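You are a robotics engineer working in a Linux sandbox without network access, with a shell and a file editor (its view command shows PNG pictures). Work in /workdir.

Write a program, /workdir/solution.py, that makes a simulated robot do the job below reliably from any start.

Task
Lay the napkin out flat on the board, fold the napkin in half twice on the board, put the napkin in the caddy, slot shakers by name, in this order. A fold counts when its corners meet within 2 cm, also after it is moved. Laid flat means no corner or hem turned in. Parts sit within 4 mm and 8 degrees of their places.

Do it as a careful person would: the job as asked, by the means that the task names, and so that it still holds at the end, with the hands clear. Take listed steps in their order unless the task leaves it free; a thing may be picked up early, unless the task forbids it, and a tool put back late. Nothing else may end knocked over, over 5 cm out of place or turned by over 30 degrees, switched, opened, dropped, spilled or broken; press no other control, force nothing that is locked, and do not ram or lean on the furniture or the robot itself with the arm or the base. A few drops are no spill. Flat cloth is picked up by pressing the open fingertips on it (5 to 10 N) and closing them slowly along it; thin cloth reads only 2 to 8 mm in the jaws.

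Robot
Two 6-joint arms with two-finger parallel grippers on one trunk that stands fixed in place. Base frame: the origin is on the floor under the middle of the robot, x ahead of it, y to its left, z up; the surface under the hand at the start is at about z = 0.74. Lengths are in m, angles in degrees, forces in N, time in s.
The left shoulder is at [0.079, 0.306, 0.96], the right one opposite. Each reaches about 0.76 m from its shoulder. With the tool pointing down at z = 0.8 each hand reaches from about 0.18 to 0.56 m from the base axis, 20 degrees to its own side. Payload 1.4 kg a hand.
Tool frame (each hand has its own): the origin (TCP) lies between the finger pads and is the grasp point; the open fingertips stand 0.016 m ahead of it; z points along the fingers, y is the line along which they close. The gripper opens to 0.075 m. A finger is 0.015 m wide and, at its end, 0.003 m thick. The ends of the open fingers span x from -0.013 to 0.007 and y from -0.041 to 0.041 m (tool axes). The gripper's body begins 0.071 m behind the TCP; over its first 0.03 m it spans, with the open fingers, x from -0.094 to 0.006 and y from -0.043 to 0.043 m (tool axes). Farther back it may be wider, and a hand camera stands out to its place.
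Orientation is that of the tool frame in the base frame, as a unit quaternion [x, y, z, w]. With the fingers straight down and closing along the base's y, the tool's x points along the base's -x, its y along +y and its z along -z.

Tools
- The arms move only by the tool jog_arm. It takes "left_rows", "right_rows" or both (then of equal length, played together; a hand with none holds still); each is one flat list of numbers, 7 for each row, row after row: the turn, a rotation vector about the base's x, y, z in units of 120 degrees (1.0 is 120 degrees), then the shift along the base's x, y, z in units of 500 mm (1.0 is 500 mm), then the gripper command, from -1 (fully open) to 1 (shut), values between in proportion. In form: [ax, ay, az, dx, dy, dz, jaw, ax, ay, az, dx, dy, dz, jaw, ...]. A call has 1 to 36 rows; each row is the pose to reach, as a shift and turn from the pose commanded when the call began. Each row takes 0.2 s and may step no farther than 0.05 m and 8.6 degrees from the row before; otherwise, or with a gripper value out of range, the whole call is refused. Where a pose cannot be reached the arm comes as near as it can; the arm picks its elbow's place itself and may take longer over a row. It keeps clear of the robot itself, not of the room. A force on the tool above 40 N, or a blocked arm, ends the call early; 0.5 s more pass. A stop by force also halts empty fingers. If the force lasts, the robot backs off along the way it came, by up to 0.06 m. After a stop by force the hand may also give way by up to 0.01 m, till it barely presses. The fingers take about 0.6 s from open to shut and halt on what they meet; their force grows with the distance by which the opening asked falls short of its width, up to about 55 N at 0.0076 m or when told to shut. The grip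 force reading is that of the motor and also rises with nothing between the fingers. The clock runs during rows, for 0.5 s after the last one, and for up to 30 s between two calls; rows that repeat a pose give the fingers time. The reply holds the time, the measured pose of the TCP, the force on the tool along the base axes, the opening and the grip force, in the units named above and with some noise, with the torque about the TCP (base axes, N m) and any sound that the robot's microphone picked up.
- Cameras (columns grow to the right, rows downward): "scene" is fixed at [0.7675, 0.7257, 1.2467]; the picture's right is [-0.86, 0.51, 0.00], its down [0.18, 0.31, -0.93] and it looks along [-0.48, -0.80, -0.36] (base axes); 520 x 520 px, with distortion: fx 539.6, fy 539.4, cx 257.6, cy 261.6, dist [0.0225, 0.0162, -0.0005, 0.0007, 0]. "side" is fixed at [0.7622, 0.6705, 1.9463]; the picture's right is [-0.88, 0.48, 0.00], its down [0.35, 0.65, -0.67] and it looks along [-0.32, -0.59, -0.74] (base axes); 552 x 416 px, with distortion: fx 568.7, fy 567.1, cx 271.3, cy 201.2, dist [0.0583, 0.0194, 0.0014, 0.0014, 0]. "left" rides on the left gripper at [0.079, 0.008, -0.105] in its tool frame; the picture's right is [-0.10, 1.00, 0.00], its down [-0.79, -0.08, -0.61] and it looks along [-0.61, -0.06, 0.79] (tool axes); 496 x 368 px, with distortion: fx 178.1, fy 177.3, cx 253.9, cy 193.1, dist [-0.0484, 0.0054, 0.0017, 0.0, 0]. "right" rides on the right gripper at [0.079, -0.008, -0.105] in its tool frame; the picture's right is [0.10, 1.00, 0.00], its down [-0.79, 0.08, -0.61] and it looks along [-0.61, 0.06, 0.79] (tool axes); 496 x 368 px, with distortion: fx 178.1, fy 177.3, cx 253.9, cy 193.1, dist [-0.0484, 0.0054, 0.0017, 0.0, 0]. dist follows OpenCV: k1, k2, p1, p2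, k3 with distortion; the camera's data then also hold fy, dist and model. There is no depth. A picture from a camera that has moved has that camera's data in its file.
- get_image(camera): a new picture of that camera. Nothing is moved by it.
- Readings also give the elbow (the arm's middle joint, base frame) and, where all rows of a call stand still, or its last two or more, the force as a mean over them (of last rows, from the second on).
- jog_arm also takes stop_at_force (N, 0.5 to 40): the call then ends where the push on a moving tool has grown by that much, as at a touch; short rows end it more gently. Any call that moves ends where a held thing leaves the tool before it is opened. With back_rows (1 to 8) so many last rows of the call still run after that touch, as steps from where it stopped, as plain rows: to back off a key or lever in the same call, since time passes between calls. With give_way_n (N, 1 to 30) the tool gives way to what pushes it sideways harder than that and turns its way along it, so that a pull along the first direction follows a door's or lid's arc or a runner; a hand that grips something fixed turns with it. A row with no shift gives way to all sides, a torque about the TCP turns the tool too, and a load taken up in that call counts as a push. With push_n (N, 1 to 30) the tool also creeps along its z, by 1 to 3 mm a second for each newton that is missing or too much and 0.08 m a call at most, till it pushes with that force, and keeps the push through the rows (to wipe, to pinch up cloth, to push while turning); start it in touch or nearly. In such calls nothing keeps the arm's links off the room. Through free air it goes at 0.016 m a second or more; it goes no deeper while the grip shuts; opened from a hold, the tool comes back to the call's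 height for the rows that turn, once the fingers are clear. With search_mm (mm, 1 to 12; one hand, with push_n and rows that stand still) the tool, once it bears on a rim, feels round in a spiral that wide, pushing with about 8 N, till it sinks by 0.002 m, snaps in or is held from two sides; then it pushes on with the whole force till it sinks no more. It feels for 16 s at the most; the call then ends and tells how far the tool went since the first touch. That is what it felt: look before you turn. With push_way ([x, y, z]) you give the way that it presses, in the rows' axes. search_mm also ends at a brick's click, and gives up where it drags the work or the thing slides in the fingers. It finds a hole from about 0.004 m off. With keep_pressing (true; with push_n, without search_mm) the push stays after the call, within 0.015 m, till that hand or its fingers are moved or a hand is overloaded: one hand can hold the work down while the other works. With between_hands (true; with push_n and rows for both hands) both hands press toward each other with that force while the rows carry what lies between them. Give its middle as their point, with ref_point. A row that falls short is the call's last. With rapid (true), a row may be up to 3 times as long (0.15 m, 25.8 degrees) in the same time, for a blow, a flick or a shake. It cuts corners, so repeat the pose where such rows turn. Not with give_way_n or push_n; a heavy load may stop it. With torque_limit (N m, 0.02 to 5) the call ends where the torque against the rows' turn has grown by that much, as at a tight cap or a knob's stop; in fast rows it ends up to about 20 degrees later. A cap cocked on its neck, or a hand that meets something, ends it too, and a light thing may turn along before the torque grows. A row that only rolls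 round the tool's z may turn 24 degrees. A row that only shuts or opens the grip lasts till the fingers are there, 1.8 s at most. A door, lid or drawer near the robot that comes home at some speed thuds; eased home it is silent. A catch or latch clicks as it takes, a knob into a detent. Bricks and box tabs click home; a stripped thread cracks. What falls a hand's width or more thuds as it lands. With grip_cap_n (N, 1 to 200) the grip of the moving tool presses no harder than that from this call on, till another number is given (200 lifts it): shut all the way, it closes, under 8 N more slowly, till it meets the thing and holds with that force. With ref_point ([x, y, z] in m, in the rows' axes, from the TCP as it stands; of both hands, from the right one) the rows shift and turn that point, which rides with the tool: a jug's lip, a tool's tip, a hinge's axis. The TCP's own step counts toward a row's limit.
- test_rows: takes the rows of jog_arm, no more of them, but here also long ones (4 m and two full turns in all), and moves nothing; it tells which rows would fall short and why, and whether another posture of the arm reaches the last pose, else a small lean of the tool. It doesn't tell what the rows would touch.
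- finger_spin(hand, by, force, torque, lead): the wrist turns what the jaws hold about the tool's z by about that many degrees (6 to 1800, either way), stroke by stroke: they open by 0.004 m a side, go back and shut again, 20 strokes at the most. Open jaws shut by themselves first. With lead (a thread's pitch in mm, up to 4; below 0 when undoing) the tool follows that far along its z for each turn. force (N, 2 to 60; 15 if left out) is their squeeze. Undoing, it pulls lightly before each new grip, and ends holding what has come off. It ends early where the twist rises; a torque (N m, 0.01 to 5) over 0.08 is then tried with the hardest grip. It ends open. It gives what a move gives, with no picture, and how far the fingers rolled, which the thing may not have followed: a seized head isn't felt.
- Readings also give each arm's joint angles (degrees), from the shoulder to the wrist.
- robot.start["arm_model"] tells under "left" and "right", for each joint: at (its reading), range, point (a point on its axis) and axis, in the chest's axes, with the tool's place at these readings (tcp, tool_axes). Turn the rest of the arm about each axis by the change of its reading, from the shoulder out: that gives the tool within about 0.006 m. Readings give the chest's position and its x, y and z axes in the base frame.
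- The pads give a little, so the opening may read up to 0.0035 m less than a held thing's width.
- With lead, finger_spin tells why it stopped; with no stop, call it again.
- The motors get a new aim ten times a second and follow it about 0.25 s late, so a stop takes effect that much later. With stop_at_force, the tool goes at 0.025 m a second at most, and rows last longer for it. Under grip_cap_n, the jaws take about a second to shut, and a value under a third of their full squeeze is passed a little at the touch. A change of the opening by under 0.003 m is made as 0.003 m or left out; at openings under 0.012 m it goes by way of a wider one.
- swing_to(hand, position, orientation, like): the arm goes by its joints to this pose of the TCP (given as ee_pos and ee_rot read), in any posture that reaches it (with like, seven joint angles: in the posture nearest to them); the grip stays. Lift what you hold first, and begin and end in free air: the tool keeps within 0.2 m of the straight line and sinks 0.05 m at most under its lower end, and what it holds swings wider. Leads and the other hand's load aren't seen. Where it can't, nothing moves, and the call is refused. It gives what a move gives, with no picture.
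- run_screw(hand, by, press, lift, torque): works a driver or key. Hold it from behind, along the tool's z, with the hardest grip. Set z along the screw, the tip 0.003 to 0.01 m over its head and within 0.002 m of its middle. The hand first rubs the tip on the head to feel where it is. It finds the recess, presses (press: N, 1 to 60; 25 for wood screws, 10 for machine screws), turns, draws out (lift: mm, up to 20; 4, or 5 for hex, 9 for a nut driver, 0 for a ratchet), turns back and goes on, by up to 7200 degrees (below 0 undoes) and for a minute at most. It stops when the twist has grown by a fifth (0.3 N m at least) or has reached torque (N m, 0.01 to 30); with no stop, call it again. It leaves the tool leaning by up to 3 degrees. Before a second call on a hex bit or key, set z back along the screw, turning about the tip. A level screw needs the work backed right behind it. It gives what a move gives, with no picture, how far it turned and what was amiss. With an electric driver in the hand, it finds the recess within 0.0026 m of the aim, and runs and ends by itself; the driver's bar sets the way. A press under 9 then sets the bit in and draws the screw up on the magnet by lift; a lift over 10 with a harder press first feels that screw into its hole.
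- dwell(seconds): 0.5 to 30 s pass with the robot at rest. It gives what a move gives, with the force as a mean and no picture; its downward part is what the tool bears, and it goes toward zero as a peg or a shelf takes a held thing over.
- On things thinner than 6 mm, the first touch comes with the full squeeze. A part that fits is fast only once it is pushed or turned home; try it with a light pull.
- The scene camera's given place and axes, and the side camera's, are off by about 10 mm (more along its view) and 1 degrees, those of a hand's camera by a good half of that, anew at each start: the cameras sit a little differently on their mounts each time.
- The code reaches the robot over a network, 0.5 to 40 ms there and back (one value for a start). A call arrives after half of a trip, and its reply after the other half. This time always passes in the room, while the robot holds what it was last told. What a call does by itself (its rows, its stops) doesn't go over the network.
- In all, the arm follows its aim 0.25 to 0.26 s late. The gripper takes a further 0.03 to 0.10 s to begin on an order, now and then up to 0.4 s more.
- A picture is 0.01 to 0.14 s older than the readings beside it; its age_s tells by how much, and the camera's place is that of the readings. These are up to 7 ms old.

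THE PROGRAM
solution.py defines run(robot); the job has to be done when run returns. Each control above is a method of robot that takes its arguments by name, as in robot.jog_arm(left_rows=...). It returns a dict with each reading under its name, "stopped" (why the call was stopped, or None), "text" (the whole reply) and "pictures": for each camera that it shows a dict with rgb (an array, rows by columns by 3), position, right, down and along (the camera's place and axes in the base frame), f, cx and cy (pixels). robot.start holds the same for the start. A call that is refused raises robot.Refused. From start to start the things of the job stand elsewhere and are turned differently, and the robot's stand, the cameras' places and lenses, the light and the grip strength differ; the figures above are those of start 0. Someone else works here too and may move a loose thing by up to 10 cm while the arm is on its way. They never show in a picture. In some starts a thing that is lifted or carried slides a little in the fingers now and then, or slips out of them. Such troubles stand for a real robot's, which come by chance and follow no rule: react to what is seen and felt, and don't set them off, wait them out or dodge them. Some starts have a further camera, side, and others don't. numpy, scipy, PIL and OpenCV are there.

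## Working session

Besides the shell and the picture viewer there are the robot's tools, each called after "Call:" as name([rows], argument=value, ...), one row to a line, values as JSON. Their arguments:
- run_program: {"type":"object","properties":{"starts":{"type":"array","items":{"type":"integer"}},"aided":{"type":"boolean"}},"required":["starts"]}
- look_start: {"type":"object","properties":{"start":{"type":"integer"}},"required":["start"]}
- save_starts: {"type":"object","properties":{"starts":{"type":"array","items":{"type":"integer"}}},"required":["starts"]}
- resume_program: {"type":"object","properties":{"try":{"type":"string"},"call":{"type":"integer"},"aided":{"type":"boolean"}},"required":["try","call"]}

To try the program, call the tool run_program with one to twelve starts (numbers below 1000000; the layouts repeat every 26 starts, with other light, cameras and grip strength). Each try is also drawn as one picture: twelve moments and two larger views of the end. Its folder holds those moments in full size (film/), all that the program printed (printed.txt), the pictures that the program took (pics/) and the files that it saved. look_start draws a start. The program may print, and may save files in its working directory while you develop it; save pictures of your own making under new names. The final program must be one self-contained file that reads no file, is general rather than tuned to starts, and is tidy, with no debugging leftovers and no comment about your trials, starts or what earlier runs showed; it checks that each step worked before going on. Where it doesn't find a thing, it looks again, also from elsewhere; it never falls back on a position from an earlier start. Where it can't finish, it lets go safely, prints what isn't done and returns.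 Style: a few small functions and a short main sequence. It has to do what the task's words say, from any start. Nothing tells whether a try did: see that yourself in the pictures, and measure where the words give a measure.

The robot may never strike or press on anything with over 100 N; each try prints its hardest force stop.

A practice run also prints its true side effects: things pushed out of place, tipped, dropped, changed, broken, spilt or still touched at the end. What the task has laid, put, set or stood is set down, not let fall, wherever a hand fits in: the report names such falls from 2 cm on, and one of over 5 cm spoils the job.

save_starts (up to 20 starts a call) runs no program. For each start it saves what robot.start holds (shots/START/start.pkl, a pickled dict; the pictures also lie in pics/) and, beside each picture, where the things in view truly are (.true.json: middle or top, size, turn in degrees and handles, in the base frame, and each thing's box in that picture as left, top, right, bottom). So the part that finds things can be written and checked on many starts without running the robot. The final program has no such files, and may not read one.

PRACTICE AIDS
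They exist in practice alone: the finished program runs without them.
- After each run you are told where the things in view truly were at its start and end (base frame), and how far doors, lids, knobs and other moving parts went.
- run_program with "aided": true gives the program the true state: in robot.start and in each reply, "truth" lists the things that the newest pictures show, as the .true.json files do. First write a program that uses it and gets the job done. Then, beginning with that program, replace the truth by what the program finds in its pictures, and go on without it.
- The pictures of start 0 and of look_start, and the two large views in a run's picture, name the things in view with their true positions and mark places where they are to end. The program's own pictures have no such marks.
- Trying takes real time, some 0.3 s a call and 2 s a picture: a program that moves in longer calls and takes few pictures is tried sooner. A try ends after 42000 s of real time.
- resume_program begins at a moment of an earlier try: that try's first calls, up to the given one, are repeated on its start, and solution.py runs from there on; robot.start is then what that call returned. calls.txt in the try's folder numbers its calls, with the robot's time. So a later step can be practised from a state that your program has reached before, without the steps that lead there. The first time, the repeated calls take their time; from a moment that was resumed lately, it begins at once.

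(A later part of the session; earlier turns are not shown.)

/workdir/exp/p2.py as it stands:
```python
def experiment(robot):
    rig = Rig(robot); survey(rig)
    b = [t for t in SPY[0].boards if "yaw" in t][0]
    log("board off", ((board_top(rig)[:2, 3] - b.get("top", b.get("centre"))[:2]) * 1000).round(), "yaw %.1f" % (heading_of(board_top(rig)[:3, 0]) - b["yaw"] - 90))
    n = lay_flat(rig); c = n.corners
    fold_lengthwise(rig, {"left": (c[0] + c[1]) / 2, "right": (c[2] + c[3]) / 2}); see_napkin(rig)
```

View /workdir/tmp/m.png

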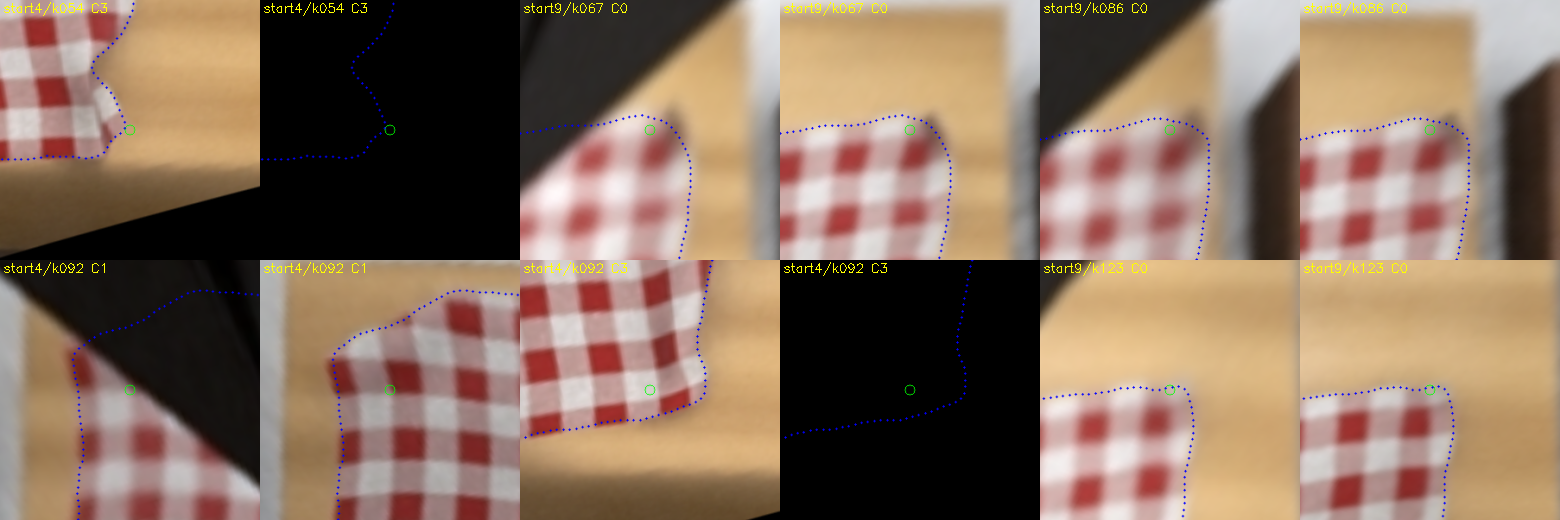

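```bash
cd /workdir && ls && wc -l parts/* exp/base.py exp/wrap.py exp/p2.py dev/debug.py && cat parts/10_geometry.py parts/20_view.py parts/30_world.py
```

```text
__pycache__
build.sh
dev
exp
last.sh
parts
pics
runs
shots
show.py
solution.py
start0
tmp
  137 parts/10_geometry.py
  213 parts/20_view.py
   96 parts/30_world.py
  215 parts/40_rig.py
   92 parts/50_napkin_sight.py
  209 parts/60_cloth.py
   22 exp/base.py
   31 exp/wrap.py
    6 exp/p2.py
   56 dev/debug.py
 1077 total
"""Lay a napkin flat, fold it twice, put it in the caddy and slot the shakers by name."""
import cv2
import numpy as np
from scipy import ndimage
from scipy.spatial.transform import Rotation

HANDS = ("left", "right")
AHEAD, LEFT, UP = np.eye(3)
TABLE_Z = 0.74
BOARD_SIZE = np.array([0.38, 0.40, 0.022])
CADDY_SIZE = np.array([0.33, 0.26, 0.03])
COMPARTMENT_MIDDLE = np.array([-0.036, 0.0, 0.006])
NAPKIN_SIDE = 0.318
BOARD_Z = TABLE_Z + BOARD_SIZE[2]
CLEAR_Z = 0.88                                     # fingertips at this height pass over everything
PLATFORM_EDGE = np.array([0.165, 0.0, 0.875])      # the upper front edge of the robot's own platform
FULL_OPENING = 0.075
TIP = np.array([0.0, 0.0, 0.016])                  # between the fingertips, in tool axes
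FINGER_POINT = np.array([0.004, 0.039, 0.016])     # the point of an open finger that its camera sees
CAMERA_PLACE = np.array([0.079, 0.0, -0.105])


class Unfinished(Exception):
    """A step could not be done."""


# ---------------------------------------------------------------- geometry

def unit(v):
    v = np.asarray(v, float)
    return v / (np.linalg.norm(v, axis=-1, keepdims=True) + 1e-12)


def at_height(xy, z):
    return np.array([xy[0], xy[1], z])


def turn(rotvec):
    return cv2.Rodrigues(np.asarray(rotvec, float))[0]


def rotvec_of(R):
    return Rotation.from_matrix(R).as_rotvec()


def direction(degrees):
    return np.array([np.cos(np.radians(degrees)), np.sin(np.radians(degrees)), 0.0])


def heading_of(v):
    return np.degrees(np.arctan2(v[1], v[0]))


def wrap(degrees, period=360):
    return (degrees + period / 2) % period - period / 2


def pose(position, R=None):
    T = np.eye(4)
    T[:3, 3] = position
    if R is not None:
        T[:3, :3] = R
    return T


def apply(T, points):
    return np.asarray(points, float) @ T[:3, :3].T + T[:3, 3]


def shifted(T, step):
    return pose(T[:3, 3] + step, T[:3, :3])


def nudged(T, twist):
    return pose(T[:3, 3] + twist[:3], turn(twist[3:]) @ T[:3, :3])


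def leaned(T, rotvec):
    """The tool turned about its fingertips."""
    R = turn(rotvec) @ T[:3, :3]
    return pose(apply(T, TIP) - R @ TIP, R)


def tool_pose(point, heading, tilt=0.0, held=TIP):
    """The tool with its point `held` at `point`, its fingers leaning by `tilt` toward `heading`."""
    R = turn(np.radians(heading) * UP) @ turn([0, -np.radians(tilt), 0]) @ np.diag([-1.0, 1.0, -1.0])
    return pose(point - R @ held, R)


class Arm:
    """The kinematics of one arm, with the errors by which it differs from its readings."""

    JOINTS = [0, 1, 3, 4, 5, 6]
    # Spread of: joint offsets, sag of three joints, shift and lean of the base, shift and turn of the camera.
    ERROR_SPREAD = np.r_[np.radians([1, 1, 1, 2, 2, 2.5]), [0.02, 0.02, 0.05], [0.006] * 3, [0.008, 0.015],
                         [0.006, 0.006, 0.015], [0.012] * 3]

    def __init__(self, model, chest):
        self.home = np.radians(model["at"])[self.JOINTS]
        self.limits = np.radians(model["range"])[self.JOINTS]
        self.limits[2, 0] = np.radians(33)          # a straighter elbow makes the arm unsteady
        self.points = np.array(model["point"])[self.JOINTS] + chest
        self.axes = unit(np.array(model["axis"])[self.JOINTS])
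        self.tool = pose(np.add(model["tcp"], chest), Rotation.from_matrix(np.transpose(model["tool_axes"])).as_matrix())
        self.base = self.points[0]

    def chain(self, q):
        T, points, axes = np.eye(4), [], []
        for point, axis, angle in zip(self.points, self.axes, q - self.home):
            points.append(apply(T, point))
            axes.append(T[:3, :3] @ axis)
            R = turn(axis * angle)
            T = T @ pose(point - R @ point, R)
        return T @ self.tool, np.array(points), np.array(axes)

    def correction(self, q, errors):
        """The transform from the tool's pose as read to its true pose."""
        read, points, axes = self.chain(q)
        lever = ((points[5] + 0.05 * read[:3, 2] - points[1:4]) * np.cross(axes[1:4], UP)).sum(1)
        true = self.chain(q + errors[:6] + np.r_[0, errors[6:9] * lever, 0, 0])[0]
        R = turn([errors[12], errors[13], 0])
        return pose(self.base - R @ self.base + errors[9:12], R) @ true @ np.linalg.inv(read)

    def solve(self, target, margin=0.03):
        """Joint angles for a pose, and by how far (m) they miss it."""
        offset = target[:3, 3] - self.base
        q = np.array([np.arctan2(offset[1], offset[0]) * self.axes[0, 2], 0.4, 1.4, 1.0, 1.57, 0.0])
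        for _ in range(30):
            T, points, axes = self.chain(q)
            error = np.r_[target[:3, 3] - T[:3, 3], 0.2 * rotvec_of(target[:3, :3] @ T[:3, :3].T)]
            jacobian = np.vstack([np.cross(axes, T[:3, 3] - points).T, 0.2 * axes.T])
            step = np.linalg.solve(jacobian.T @ jacobian + 2e-4 * np.eye(6), jacobian.T @ error)
            moved = np.clip(q + step * min(1, 0.6 / (np.abs(step).max() + 1e-9)), *(self.limits + [margin, -margin]).T)
            if np.abs(moved - q).max() < 1e-3:
                break
            q = moved
        return q, np.linalg.norm(error)


# ---------------------------------------------------------------- pictures

def sample(image, uv):
    uv = np.asarray(uv, np.float32)
    flat = uv if uv.ndim == 3 else uv.reshape(-1, 1, 2)
    values = cv2.remap(image, flat, None, cv2.INTER_LINEAR, borderMode=cv2.BORDER_CONSTANT)
    return values.reshape(uv.shape[:-1] + image.shape[2:])


def tones(rgb):
    """Brightness, and the logs of red over green and of green over blue."""
    logs = np.log(np.maximum(rgb, 0) + 4)
    return rgb.max(-1), logs[..., 0] - logs[..., 1], logs[..., 1] - logs[..., 2]


def is_board(rgb):
    value, red, yellow = tones(rgb)
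    return (value > 45) & (yellow > 0.14) & (red > 0.06) & (red < 0.08 + 0.75 * yellow)


def is_caddy(rgb):
    value, red, yellow = tones(rgb)
    return (value > 15) & (red > 0.15) & (yellow > 0.04) & (red > 0.08 + 0.75 * yellow)


def is_check(rgb):
    """The red and pink squares of the napkin."""
    value, red, yellow = tones(rgb)
    return (value > 30) & (red > 0.22) & (yellow < 0.04 + 0.1 * red)


def is_table(rgb):
    value, red, yellow = tones(rgb)
    return (value > 55) & (np.abs(red) < 0.11) & (np.abs(yellow) < 0.14)


class View:
    """A picture and the pose of the camera that took it."""

    def __init__(self, picture):
        self.rgb = picture["rgb"].astype(np.float32)
        self.focal = np.array([picture["f"], picture.get("fy", picture["f"])])
        self.centre = np.array([picture["cx"], picture["cy"]])
        self.dist = np.array(picture.get("dist", np.zeros(5)), float)
        axes = np.transpose([picture["right"], picture["down"], picture["along"]])
        self.pose = pose(picture["position"], Rotation.from_matrix(axes).as_matrix())
        self.free = np.ones(self.rgb.shape[:2], np.float32)

    @property
    def place(self):
        return self.pose[:3, 3]

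    def project(self, points, T=None):
        T = self.pose if T is None else T
        local = (np.asarray(points) - T[:3, 3]) @ T[:3, :3]
        x, y = np.moveaxis(local[..., :2] / np.maximum(local[..., 2:], 1e-3), -1, 0)
        k1, k2, p1, p2, k3 = self.dist
        r = np.minimum(x * x + y * y, 5)
        scale = 1 + r * (k1 + r * (k2 + r * k3))
        bent = [x * scale + 2 * p1 * x * y + p2 * (r + 2 * x * x), y * scale + p1 * (r + 2 * y * y) + 2 * p2 * x * y]
        return np.stack(bent, -1) * self.focal + self.centre

    def rays(self, uv):
        flat = ((np.asarray(uv, float) - self.centre) / self.focal).reshape(-1, 1, 2)
        flat = cv2.undistortPointsIter(flat, np.eye(3), self.dist, None, None, (3, 30, 1e-9)).reshape(-1, 2)
        return np.c_[flat, np.ones(len(flat))] @ self.pose[:3, :3].T

    def on_plane(self, uv, z):
        rays = self.rays(uv)
        return self.place + rays * ((z - self.place[2]) / rays[:, 2:])

    def colours(self, points):
        """The colour at each point, and whether the point is in free view."""
        uv = self.project(points)
        return sample(self.rgb, uv), (sample(self.free, uv) > 0.99) & self.faces(points)

    def faces(self, points):
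        """Whether the points lie in front of the camera and clear of the robot's platform."""
        rays = np.asarray(points) - self.place
        passing = self.place[0] + rays[..., 0] * np.clip((PLATFORM_EDGE[2] - self.place[2]) / rays[..., 2], 0, 1)
        return (rays @ self.pose[:3, 2] > 0.03) & (passing > PLATFORM_EDGE[0])

    def hide(self, points, margin=3):
        """Marks the hull of these points as covered."""
        hull = cv2.convexHull(np.clip(self.project(points), -2000, 2000).astype(np.int32))
        cv2.fillConvexPoly(self.free, hull, 0)
        cv2.polylines(self.free, [hull], True, 0, 2 * margin)

    def hide_gripper(self, tool, opening, margin=3):
        for side in (-1, 1):
            inner = opening / 2
            tip = [[x, side * (inner + y), 0.016] for x in (-0.013, 0.006) for y in (0, 0.003)]
            root = [[x, side * (inner + y), -0.071] for x in (-0.094, 0.006) for y in (0, 0.024)]
            self.hide(apply(tool, tip + root), margin)
        body = [[x, y, z] for x in (-0.094, 0.006) for y in (-0.05, 0.05) for z in (-0.066, -0.13)]
        self.hide(apply(tool, body), margin)


class Grid:
    """A level raster on which pictures are laid out as seen from above; rows run along x, columns along y."""

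    def __init__(self, middle, size, step):
        self.step = step
        self.origin = np.asarray(middle[:2]) - np.asarray(size[:2]) / 2
        self.shape = tuple(np.round(np.asarray(size[:2]) / step).astype(int) + 1)
        self.xy = self.place(np.stack(np.indices(self.shape), -1))

    def place(self, cell):
        return self.origin + np.asarray(cell) * self.step

    def cell(self, xy):
        return (np.asarray(xy)[..., :2] - self.origin) / self.step

    def picture(self, view, z):
        return view.colours(np.dstack([self.xy, np.full(self.shape, z)]))

    def peak(self, score):
        return self.place(np.unravel_index(np.argmax(score), self.shape))


def white_of(view):
    """The colour cast of a camera, taken from the pale table top."""
    rgb, seen = Grid((0.5, 0), (0.5, 1.6), 0.01).picture(view, TABLE_Z)
    value, red, yellow = tones(rgb)
    rgb = rgb[seen & (value < 250) & (np.abs(red - 0.05) < 0.2) & (np.abs(yellow - 0.08) < 0.25)]
    if len(rgb) < 20:
        return np.ones(3, np.float32)
    rgb = rgb[rgb[:, 1] >= np.percentile(rgb[:, 1], 60)]
    return np.median(rgb / rgb[:, 1:2], axis=0).astype(np.float32)


def find_checks(views):
    """The rough middle of the napkin: the place where red and white squares lie thickest together."""
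    grid, score = Grid((0.45, 0), (0.8, 1.6), 0.004), 0
    for view in views:
        rgb, seen = grid.picture(view, BOARD_Z + 0.01)
        red, white = (ndimage.uniform_filter(1.0 * (seen & test(rgb)), 8) for test in (is_check, is_table))
        score = score + ndimage.gaussian_filter(red * white, 14)
    return grid.peak(score) if score.max() > 0.02 else None


def find_rectangle(views, belongs, size, near, within):
    """The rough middle of a rectangle of this size and colour that has bare table around it."""
    grid = Grid(near, size[:2] + 2 * within + 0.06, 0.005)
    inside, around = np.zeros(grid.shape), np.zeros(grid.shape)
    for view in views:
        rgb, seen = grid.picture(view, BOARD_Z)
        cloth = ndimage.uniform_filter(1.0 * is_check(rgb), 9) * (belongs is is_board) > 0.1
        thing, table = belongs(rgb) | cloth, is_table(rgb) & ~cloth
        inside += seen * (1.0 * thing - table)
        around += seen * (1.0 * table - thing)

    def total(image, extra):
        window = np.round((size[:2] + extra) / grid.step).astype(int)
        return ndimage.uniform_filter(image, window, mode="constant") * window.prod()

    score = total(inside, 0) + 2 * (total(around, 0.06) - total(around, 0))
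    score[np.linalg.norm(grid.xy - near, axis=-1) > within] = 0
    return grid.peak(score) if score.max() > 0.2 * size[:2].prod() / grid.step ** 2 else None


def box_outline(size, eye, count=36):
    """Points on the outline of a box as seen from `eye`, with their outward and lengthwise directions."""
    rows = []
    for axis, sign in ((0, 1), (0, -1), (1, 1), (1, -1)):
        out, along = sign * np.eye(3)[axis], np.eye(3)[1 - axis]
        middle = out * size[axis] / 2
        middle = middle + UP * (0 if (eye - middle) @ out > 0 else size[2])
        rows += [(middle + s * size[1 - axis] * along, out, along) for s in np.linspace(-0.47, 0.47, count)]
    return np.moveaxis(np.array(rows), 1, 0)


def find_edges(view, points, outward, along, belongs, reach):
    """Seeks the step from a thing's colour to the table's across each outline point."""
    uv = view.project(points)
    tangent = unit(view.project(points + 1e-3 * along) - uv)
    normal = tangent[:, ::-1] * [-1, 1]
    normal *= np.sign(((view.project(points + 1e-3 * outward) - uv) * normal).sum(1))[:, None]
    steps = np.arange(-reach - 4, reach + 4.1, 0.5)
    line = uv[:, None] + steps[:, None] * normal[:, None]
    rgb = sum(sample(view.rgb, line + k * tangent[:, None]) for k in (-1.5, 0, 1.5)) / 3
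    free = sample(view.free, line) > 0.99
    signal = rgb @ ([1, 1, -2] if belongs is is_board else [0, -1, 0])
    drop = -ndimage.gaussian_filter1d(signal, 1.8, axis=1, order=1)
    fits = np.roll(belongs(rgb) & free, 5, 1) & np.roll(is_table(rgb) & free, -5, 1)
    fits &= (drop > 1.5) & (drop >= np.roll(drop, 1, 1)) & (drop >= np.roll(drop, -1, 1))
    fits[:, :8] = fits[:, -8:] = False
    found = fits.any(1) & view.faces(points + 0.005 * outward)
    best = np.where(fits, drop, 0).argmax(1)[found]
    before, peak, after = (drop[found, best + k] for k in (-1, 0, 1))
    offset = steps[best] + 0.25 * (before - after) / (before - 2 * peak + after - 1e-9)
    return found, uv[found] + offset[:, None] * normal[found], normal[found]


def find_fingertip(brightness, near):
    """The point of the dark finger that stands near this pixel."""
    left, top = np.round(near).astype(int) - [30, 28]
    patch = cv2.GaussianBlur(brightness, (0, 0), 0.6)[top:top + 70, left:left + 60]
    patch = cv2.resize(patch, None, fx=4, fy=4, interpolation=cv2.INTER_CUBIC)
    dark, behind = np.percentile(patch, 4), np.median(patch[:110])
    for _ in range(2):
        labels, count = ndimage.label(patch < (dark + behind) / 2)
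        feet = np.bincount(labels[-1], minlength=count + 1)[1:]
        if not feet.any():
            return None
        rows, columns = np.nonzero(labels == 1 + feet.argmax())
        row, column = rows.min(), columns[rows < rows.min() + 8].mean()
        if row < 16 or not 12 < column < 228:
            return None
        behind = np.median(patch[row - 14:row - 8, int(column) - 12:int(column) + 12])
    return np.array([left + column / 4 - 0.375, top + row / 4 - 0.5]) if behind > dark + 40 else None


# ---------------------------------------------------------------- calibration

class World:
    """Estimates the arms' errors and the poses of board and caddy together, from the hands' pictures."""

    PARTS = {"left": slice(0, 20), "right": slice(20, 40), "board": slice(40, 43), "caddy": slice(43, 46)}
    BOXES = {"board": (BOARD_SIZE, is_board), "caddy": (CADDY_SIZE, is_caddy)}
    PLAY = np.r_[[0.001] * 3, [0.003] * 3]          # what the joints' play adds to one picture
    LOST = np.array([0.025, 0.025, 0.06])

    def __init__(self, start):
        self.arms = {hand: Arm(start["arm_model"][hand], start["chest position"]) for hand in HANDS}
        self.state = np.zeros(46)
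        self.covariance = np.diag(np.r_[Arm.ERROR_SPREAD, Arm.ERROR_SPREAD, self.LOST, self.LOST] ** 2)

    def reset(self, name, xy):
        part = self.PARTS[name]
        self.state[part] = [xy[0], xy[1], 0]
        self.covariance[part, :] = self.covariance[:, part] = 0
        self.covariance[part, part] = np.diag(self.LOST ** 2)

    def loosen(self):
        """Allows for board and caddy having slid a little."""
        self.covariance[40:, 40:] += np.diag(np.tile([0.003, 0.003, 0.008], 2) ** 2)

    def frame(self, name, state=None):
        """The frame of the board or caddy, at the middle of its underside."""
        x, y, yaw = (self.state if state is None else state)[self.PARTS[name]]
        return pose([x, y, TABLE_Z], turn(yaw * UP))

    def correction(self, hand, q, state=None):
        return self.arms[hand].correction(q, (self.state if state is None else state)[self.PARTS[hand]])

    def mount(self, hand, state=None):
        """The true camera in the frame of the camera as given."""
        errors = (self.state if state is None else state)[self.PARTS[hand]]
        return pose(errors[14:17], turn(errors[17:20]))

    def update(self, measure, parts, rounds):
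        """An iterated Kalman update. `measure(state, round)` gives a residual function of the state and the play."""
        prior = np.r_[self.state, np.zeros(6)]
        information = np.zeros((52, 52))
        information[:46, :46] = np.linalg.inv(self.covariance)
        information[46:, 46:] = np.diag(self.PLAY ** -2.0)
        active = np.r_[tuple(self.PARTS[part] for part in parts) + (slice(46, 52),)]
        state, total = prior.copy(), information
        for scale in rounds:
            residual = measure(state, scale)
            for _ in range(3):
                error = residual(state)
                jacobian = np.zeros((len(error), 52))
                for k in active:
                    jacobian[:, k] = (residual(state + 1e-5 * np.eye(52)[k]) - error) / 1e-5
                weighted = jacobian.T / (1 + (error / scale) ** 2)
                total = information + weighted @ jacobian
                state -= np.linalg.solve(total, weighted @ error + information @ (state - prior))
        self.state, self.covariance = state[:46], np.linalg.inv(total)[:46, :46]
        return state

    def register(self, hand, view, q, rough=False):
        """Fits a hand's picture to the outlines of board and caddy; returns how many edge points of each were found and in view."""
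        given, counts = view.given_pose, {}

        def camera(state):
            return nudged(self.correction(hand, q, state) @ given @ self.mount(hand, state), state[46:])

        def measure(state, scale):
            view.pose, edges = camera(state), {}
            for name, (size, belongs) in self.BOXES.items():
                T = self.frame(name, state)
                points, outward, along = box_outline(size, apply(np.linalg.inv(T), view.place))
                found, uv, normal = find_edges(view, apply(T, points), outward @ T[:3, :3].T, along @ T[:3, :3].T,
                                               belongs, round(6 * scale))
                edges[name] = points[found], uv, normal
                counts[name] = found.sum(), view.colours(apply(T, points))[1].sum()

            def residual(state):
                T = camera(state)
                return np.concatenate([((view.project(apply(self.frame(name, state), points), T) - uv) * normal).sum(1)
                                       for name, (points, uv, normal) in edges.items()])
            return residual

        view.pose = camera(self.update(measure, (hand, "board", "caddy"), (5, 3, 1.5, 0.5) if rough else (1.5, 0.5)))
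        return counts

    def register_fingers(self, hand, view, brightness):
        """Fits the camera's mount to where it sees the open fingertips; returns whether it saw both."""
        points = apply(view.tool_in_camera, [FINGER_POINT * [1, -1, 1], FINGER_POINT])
        seen = [find_fingertip(brightness, uv) for uv in view.project(points, self.mount(hand))]
        if any(tip is None for tip in seen):
            return False
        self.update(lambda *_: lambda state: 2 * (view.project(points, self.mount(hand, state)) - seen).ravel(),
                    (hand,), (100,))
        return True
```

```bash
cd /workdir && cat parts/40_rig.py parts/50_napkin_sight.py
```

```text
# ---------------------------------------------------------------- moving and looking

def between(A, B, share):
    step = rotvec_of(B[:3, :3] @ A[:3, :3].T)
    return nudged(A, share * np.r_[B[:3, 3] - A[:3, 3], step])


def other(hand):
    return HANDS[hand == "left"]


def side_of(hand):
    return 1 if hand == "left" else -1


class Rig:
    """The robot, commanded and read in true poses."""

    def __init__(self, robot):
        self.robot, self.reading = robot, robot.start
        self.world = World(robot.start)
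        self.openings = {hand: robot.start[hand + "_finger_gap"] for hand in HANDS}
        self.whites = {name: white_of(View(picture)) for name, picture in robot.start["pictures"].items()}

    def joints(self, hand):
        return np.radians(self.reading[hand + "_joint angles"])[Arm.JOINTS]

    def read_pose(self, hand):
        return pose(self.reading[hand + "_ee_pos"], Rotation.from_quat(self.reading[hand + "_ee_rot"]).as_matrix())

    def tool(self, hand):
        return self.world.correction(hand, self.joints(hand)) @ self.read_pose(hand)

    def tip(self, hand):
        return apply(self.tool(hand), TIP)

    def gap(self, hand):
        return self.reading[hand + "_finger_gap"]

    def bearing(self, hand, point):
        return heading_of(np.subtract(point[:2], self.world.arms[hand].base[:2]))

    def distance(self, hand, point):
        return np.linalg.norm(np.subtract(point[:2], self.world.arms[hand].base[:2]))

    def as_read(self, hand, target):
        """The reading that belongs to a true pose."""
        return np.linalg.inv(self.world.correction(hand, self.world.arms[hand].solve(target)[0])) @ target

    def reaches(self, hand, target):
        return self.world.arms[hand].solve(self.as_read(hand, target), 0.06)[1] < 0.001

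    def eased(self, hand, target):
        """The pose, leaned outward about the fingertips by as little as brings it within reach."""
        axis = np.cross(direction(self.bearing(hand, apply(target, TIP))), UP)
        poses = (leaned(target, axis * lean) for lean in np.radians(np.arange(0, 85, 3)))
        return next((T for T in poses if self.reaches(hand, T)), target)

    def jog(self, steps, **options):
        """Plays rows of (shift and turn, opening) for each hand; returns why they ended early, if they did."""
        rows = {}
        for hand, hand_steps in steps.items():
            rows[hand + "_rows"] = [float(value) for twist, opening in hand_steps for value in
                                    (*np.degrees(twist[3:]) / 120, *twist[:3] / 0.5, 1 - 2 * min(opening / FULL_OPENING, 1))]
            self.openings[hand] = hand_steps[-1][1]
        self.reading = self.robot.jog_arm(**rows, **options)
        return self.reading["stopped"]

    def go(self, paths, speed=0.2, **options):
        """Moves the hands together through their poses; returns why the move was stopped, if it was."""
        paths = {hand: [self.read_pose(hand)] + [self.as_read(hand, self.eased(hand, T))
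                                                 for T in np.reshape(path, (-1, 4, 4))] for hand, path in paths.items()}
        poses = {hand: [] for hand in paths}
        for k in range(1, len(next(iter(paths.values())))):
            legs = {hand: path[k - 1:k + 1] for hand, path in paths.items()}
            count = max(max(np.linalg.norm((B - A)[:3, 3]) / (0.2 * speed),
                            np.linalg.norm(rotvec_of(B[:3, :3] @ A[:3, :3].T)) / 0.135) for A, B in legs.values())
            for hand, (A, B) in legs.items():
                poses[hand] += [between(A, B, share) for share in np.linspace(0, 1, int(count) + 2)[1:]]
        origins = {hand: path[0] for hand, path in paths.items()}
        while next(iter(poses.values())):
            steps = {}
            for hand, A in origins.items():
                part, poses[hand] = poses[hand][:36], poses[hand][36:]
                steps[hand] = [(np.r_[(T - A)[:3, 3], rotvec_of(T[:3, :3] @ A[:3, :3].T)], self.openings[hand])
                               for T in part]
                origins[hand] = part[-1]
            if self.jog(steps, **options):
                return self.reading["stopped"]
            if "out of reach" in self.reading["text"] and any(
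                    np.linalg.norm((self.read_pose(hand) - T)[:3, 3]) > 0.02 for hand, T in origins.items()):
                return "out of reach"
        return None

    def have_room(self, targets):
        """Whether the arms, from where they are, get to these poses without meeting the robot or each other."""
        rows = {}
        for hand, T in targets.items():
            A, B = self.read_pose(hand), self.as_read(hand, T)
            rows[hand + "_rows"] = [*np.degrees(rotvec_of(B[:3, :3] @ A[:3, :3].T)) / 120, *(B - A)[:3, 3] / 0.5, 0.0]
        return "would meet" not in self.robot.test_rows(**rows)["text"]

    def settle(self, targets, tolerance=0.0015, tries=3):
        """Takes out what the joints' friction leaves of a move."""
        for _ in range(tries):
            off = {hand: T for hand, T in targets.items() if np.linalg.norm((self.tool(hand) - T)[:3, 3]) > tolerance}
            if not off or self.go(off):
                break

    def grip(self, openings, rows=1, wait=0, **options):
        """Changes the openings evenly over so many rows, with the hands at rest."""
        steps = {hand: [(np.zeros(6), value) for value in
                        np.r_[[self.openings[hand]] * wait, np.linspace(self.openings[hand], opening, rows + 1)[1:]]]
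                 for hand, opening in openings.items()}
        return self.jog(steps, **options)

    def rise(self, hands, height, speed=0.15):
        """Lifts the fingertips of these hands straight up to this height."""
        low = {hand: height - self.tip(hand)[2] for hand in hands if self.tip(hand)[2] < height - 0.005}
        return low and self.go({hand: shifted(self.tool(hand), step * UP) for hand, step in low.items()}, speed)

    def rest_pose(self, hand):
        heading = 45 * side_of(hand)
        return tool_pose(at_height(self.world.arms[hand].base + 0.3 * direction(heading), 0.97), heading)

    def travel(self, targets):
        """Takes hands to their poses above all that stands on the table; a hand without one makes way."""
        self.rise(HANDS, CLEAR_Z)
        paths = {hand: [self.rest_pose(hand)] * 2 for hand in HANDS}
        for hand, T in targets.items():
            paths[hand] = [shifted(T, max(CLEAR_Z - apply(T, TIP)[2], 0) * UP), T]
        return self.go(paths)

    def nearer(self, point):
        return min(HANDS, key=lambda hand: self.distance(hand, point))

    def view_of(self, name, picture):
        view = View(picture)
        view.rgb /= self.whites[name]
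        return view

    def picture(self, hand, margin):
        """A picture from a hand's camera, posed as far as the arm's errors are known."""
        view = self.view_of(hand, self.robot.get_image(camera=hand)["pictures"][hand])
        view.given_pose, view.tool_in_camera = view.pose, np.linalg.inv(view.pose) @ self.read_pose(hand)
        view.pose = view.pose @ self.world.mount(hand)
        view.hide_gripper(self.read_pose(hand), self.gap(hand), margin)
        view.pose = self.world.correction(hand, self.joints(hand)) @ view.pose
        return view

    def look(self, hand, rough=False):
        """A picture from a hand's camera, with its true pose."""
        view = self.picture(hand, 10 if rough else 3)
        view.edge_counts = self.world.register(hand, view, self.joints(hand), rough)
        view.tool = view.pose @ np.linalg.inv(self.world.mount(hand)) @ view.tool_in_camera
        return view

    def viewing_pose(self, hand, point, height, heading):
        """A pose from which the hand's camera sees the point well clear of the fingers."""
        for tilt in range(0, 50, 5):
            for z in (height, height - 0.03):
                T = tool_pose(at_height(point, z), heading, tilt, held=np.zeros(3))
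                ray, camera = T[:3, :3] @ unit([-0.25, 0, 0.97]), apply(T, CAMERA_PLACE)
                T = shifted(T, point - camera - ray * (point[2] - camera[2]) / ray[2])
                T = shifted(T, max(PLATFORM_EDGE[0] + 0.02 - apply(T, CAMERA_PLACE)[0], 0) * AHEAD)
                if self.reaches(hand, T):
                    return T
        return T

    def look_at(self, hand, point, height, turned=0, rough=False):
        self.travel({hand: self.viewing_pose(hand, point, height, 0.5 * self.bearing(hand, point) + turned)})
        return self.look(hand, rough)


def board_top(rig):
    return shifted(rig.world.frame("board"), BOARD_SIZE[2] * UP)


def compartment(rig):
    return rig.world.frame("caddy") @ pose(COMPARTMENT_MIDDLE)


def place_roughly(rig, views):
    """Finds the board under the napkin and the caddy beside it; returns whether both were found."""
    napkin = find_checks(views)
    board = None if napkin is None else find_rectangle(views, is_board, BOARD_SIZE, napkin, 0.15)
    caddy = None if board is None else find_rectangle(views, is_caddy, CADDY_SIZE, board, 0.55)
    if caddy is not None:
        rig.world.reset("board", board)
        rig.world.reset("caddy", caddy)
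    return caddy is not None


def survey(rig):
    """Finds board and caddy, and calibrates both arms on them."""
    views = [rig.view_of(name, picture) for name, picture in rig.robot.start["pictures"].items()]
    for aim in ((0.42, 0.2), (0.42, -0.2), (0.42, 0.45), (0.42, -0.5), None):
        if place_roughly(rig, views):
            break
        if aim is None:
            raise Unfinished("board and caddy are not to be seen")
        hand = rig.nearer(aim)
        rig.travel({hand: rig.viewing_pose(hand, at_height(aim, BOARD_Z), 1.0, 0)})
        views.append(rig.picture(hand, 10))
    first = rig.nearer(board_top(rig)[:3, 3])
    for hand in (first, other(first)):
        middle = board_top(rig)[:3, 3]
        rig.travel({hand: rig.viewing_pose(hand, middle, 1.0, 0.7 * rig.bearing(hand, middle))})
        if hand == first:
            place_roughly(rig, [rig.picture(hand, 10)] + views[:1])
        seen = [rig.look(hand, rough=True), rig.look_at(hand, middle, 0.93, -35, rough=True)]
        rig.world.register_fingers(hand, seen[0], np.max([view.rgb.max(2) for view in seen], axis=0))
        rig.look_at(hand, middle, 0.95, 35)


# ---------------------------------------------------------------- seeing the napkin

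def disc(radius):
    return cv2.getStructuringElement(cv2.MORPH_ELLIPSE, (2 * radius + 1,) * 2)


def reshape_mask(mask, operation, radius):
    return cv2.morphologyEx(mask.astype(np.uint8), operation, disc(radius)) > 0


def cloth_on_board(rgb, on_board):
    """The share of cloth at each cell of a picture, by how much of the wood's yellow is missing."""
    checks = reshape_mask(is_check(rgb), cv2.MORPH_OPEN, 2)
    near = reshape_mask(checks, cv2.MORPH_DILATE, 20)
    yellow = (rgb[..., 1] - rgb[..., 2]) / (rgb[..., 0] + 4)
    if not checks.any() or not (on_board & ~near).any():
        return np.zeros(checks.shape)
    wood, cloth = np.median(yellow[on_board & ~near]), np.median(yellow[checks])
    share = np.clip((wood - yellow) / (wood - cloth), 0, 1)
    return np.where(on_board, share * near, reshape_mask(checks, cv2.MORPH_CLOSE, 14))


class Napkin:
    """The outline of the napkin, in steps of a millimetre, and its four corners, anticlockwise from the far left."""

    def __init__(self, mask, grid, z):
        contours = cv2.findContours(mask.astype(np.uint8), cv2.RETR_EXTERNAL, cv2.CHAIN_APPROX_NONE)[0]
        contour = max(contours, key=cv2.contourArea)
        self.area = cv2.contourArea(contour) * grid.step ** 2 / NAPKIN_SIDE ** 2
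        points = ndimage.gaussian_filter1d(grid.place(contour[:, 0, ::-1]), 2, axis=0, mode="wrap")
        run = np.r_[0, np.cumsum(np.linalg.norm(np.diff(points, axis=0), axis=1))]
        marks = np.arange(0, run[-1], 0.001)
        self.outline = np.c_[np.interp(marks, run, points[:, 0]), np.interp(marks, run, points[:, 1]), np.full(len(marks), z)]
        self.middle = at_height(grid.place(np.argwhere(mask).mean(0)), z)
        self.yaw = wrap(-cv2.minAreaRect(contour)[2], 90)
        self.marks = [np.argmax(self.outline @ direction(self.yaw + angle)) for angle in (45, 135, -135, -45)]
        self.corners = self.outline[self.marks]

    def stretch(self, start, stop):
        return self.outline[np.arange(start, stop) % len(self.outline)]

    def inward(self, k):
        """The way from a corner into the cloth."""
        return unit(self.stretch(self.marks[k] - 50, self.marks[k] + 50).mean(0) - self.corners[k])

    def hem(self, k, toward):
        """The way in which the hem leaves a corner toward a neighbouring one."""
        step = 40 if (toward - k) % 4 == 1 else -40
        return unit(self.outline[(self.marks[k] + step) % len(self.outline)] - self.corners[k])

    def sides(self):
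        """The lengths of the left, near, right and far side."""
        return np.linalg.norm(np.roll(self.corners, -1, 0) - self.corners, axis=1)

    def bluntness(self, k):
        """By how much a corner falls short of the point where its two hems would meet."""
        lines = [cv2.fitLine(self.stretch(self.marks[k] + a, self.marks[k] + b)[:, :2].astype(np.float32),
                             cv2.DIST_L2, 0, 0.01, 0.01).ravel() for a, b in ((-70, -25), (25, 70))]
        steps = np.linalg.lstsq(np.c_[lines[0][:2], -lines[1][:2]], lines[1][2:] - lines[0][2:], rcond=None)[0]
        return (self.corners[k, :2] - lines[0][2:] - steps[0] * lines[0][:2]) @ self.inward(k)[:2]

    def is_flat(self):
        return self.area > 0.91 and self.sides().min() > 0.29 and max(map(self.bluntness, range(4))) < 0.012


def napkin_on_board(rig, views):
    board = board_top(rig)
    grid = Grid(board[:3, 3], BOARD_SIZE + 0.2, 0.001)
    on_board = (np.abs((grid.xy - board[:2, 3]) @ board[:2, :2]) < BOARD_SIZE[:2] / 2 - 0.005).all(-1)
    total, weights = np.zeros(grid.shape), np.full(grid.shape, 1e-9)
    for view in views:
        rgb, seen = grid.picture(view, BOARD_Z + 0.002)
        weight = seen / (((grid.xy - view.place[:2]) ** 2).sum(-1) + (view.place[2] - BOARD_Z) ** 2) ** 2
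        total += weight * cloth_on_board(rgb * seen[..., None], on_board & seen)
        weights += weight
    mask = reshape_mask(total / weights > 0.55, cv2.MORPH_OPEN, 3)
    return Napkin(mask, grid, BOARD_Z) if mask.sum() > 8000 else None


def see_napkin(rig):
    """Looks at the near and the far half of the board, with the other hand too if that shows no napkin."""
    rig.world.loosen()
    board = board_top(rig)
    hand = rig.nearer(board[:3, 3])
    for hand in (hand, other(hand)):
        rig.openings[hand] = 0.0
        napkin = napkin_on_board(rig, [rig.look_at(hand, apply(board, x * AHEAD), 0.96) for x in (-0.07, 0.09)])
        if napkin:
            return napkin
    raise Unfinished("the napkin is not to be seen on the board")
```

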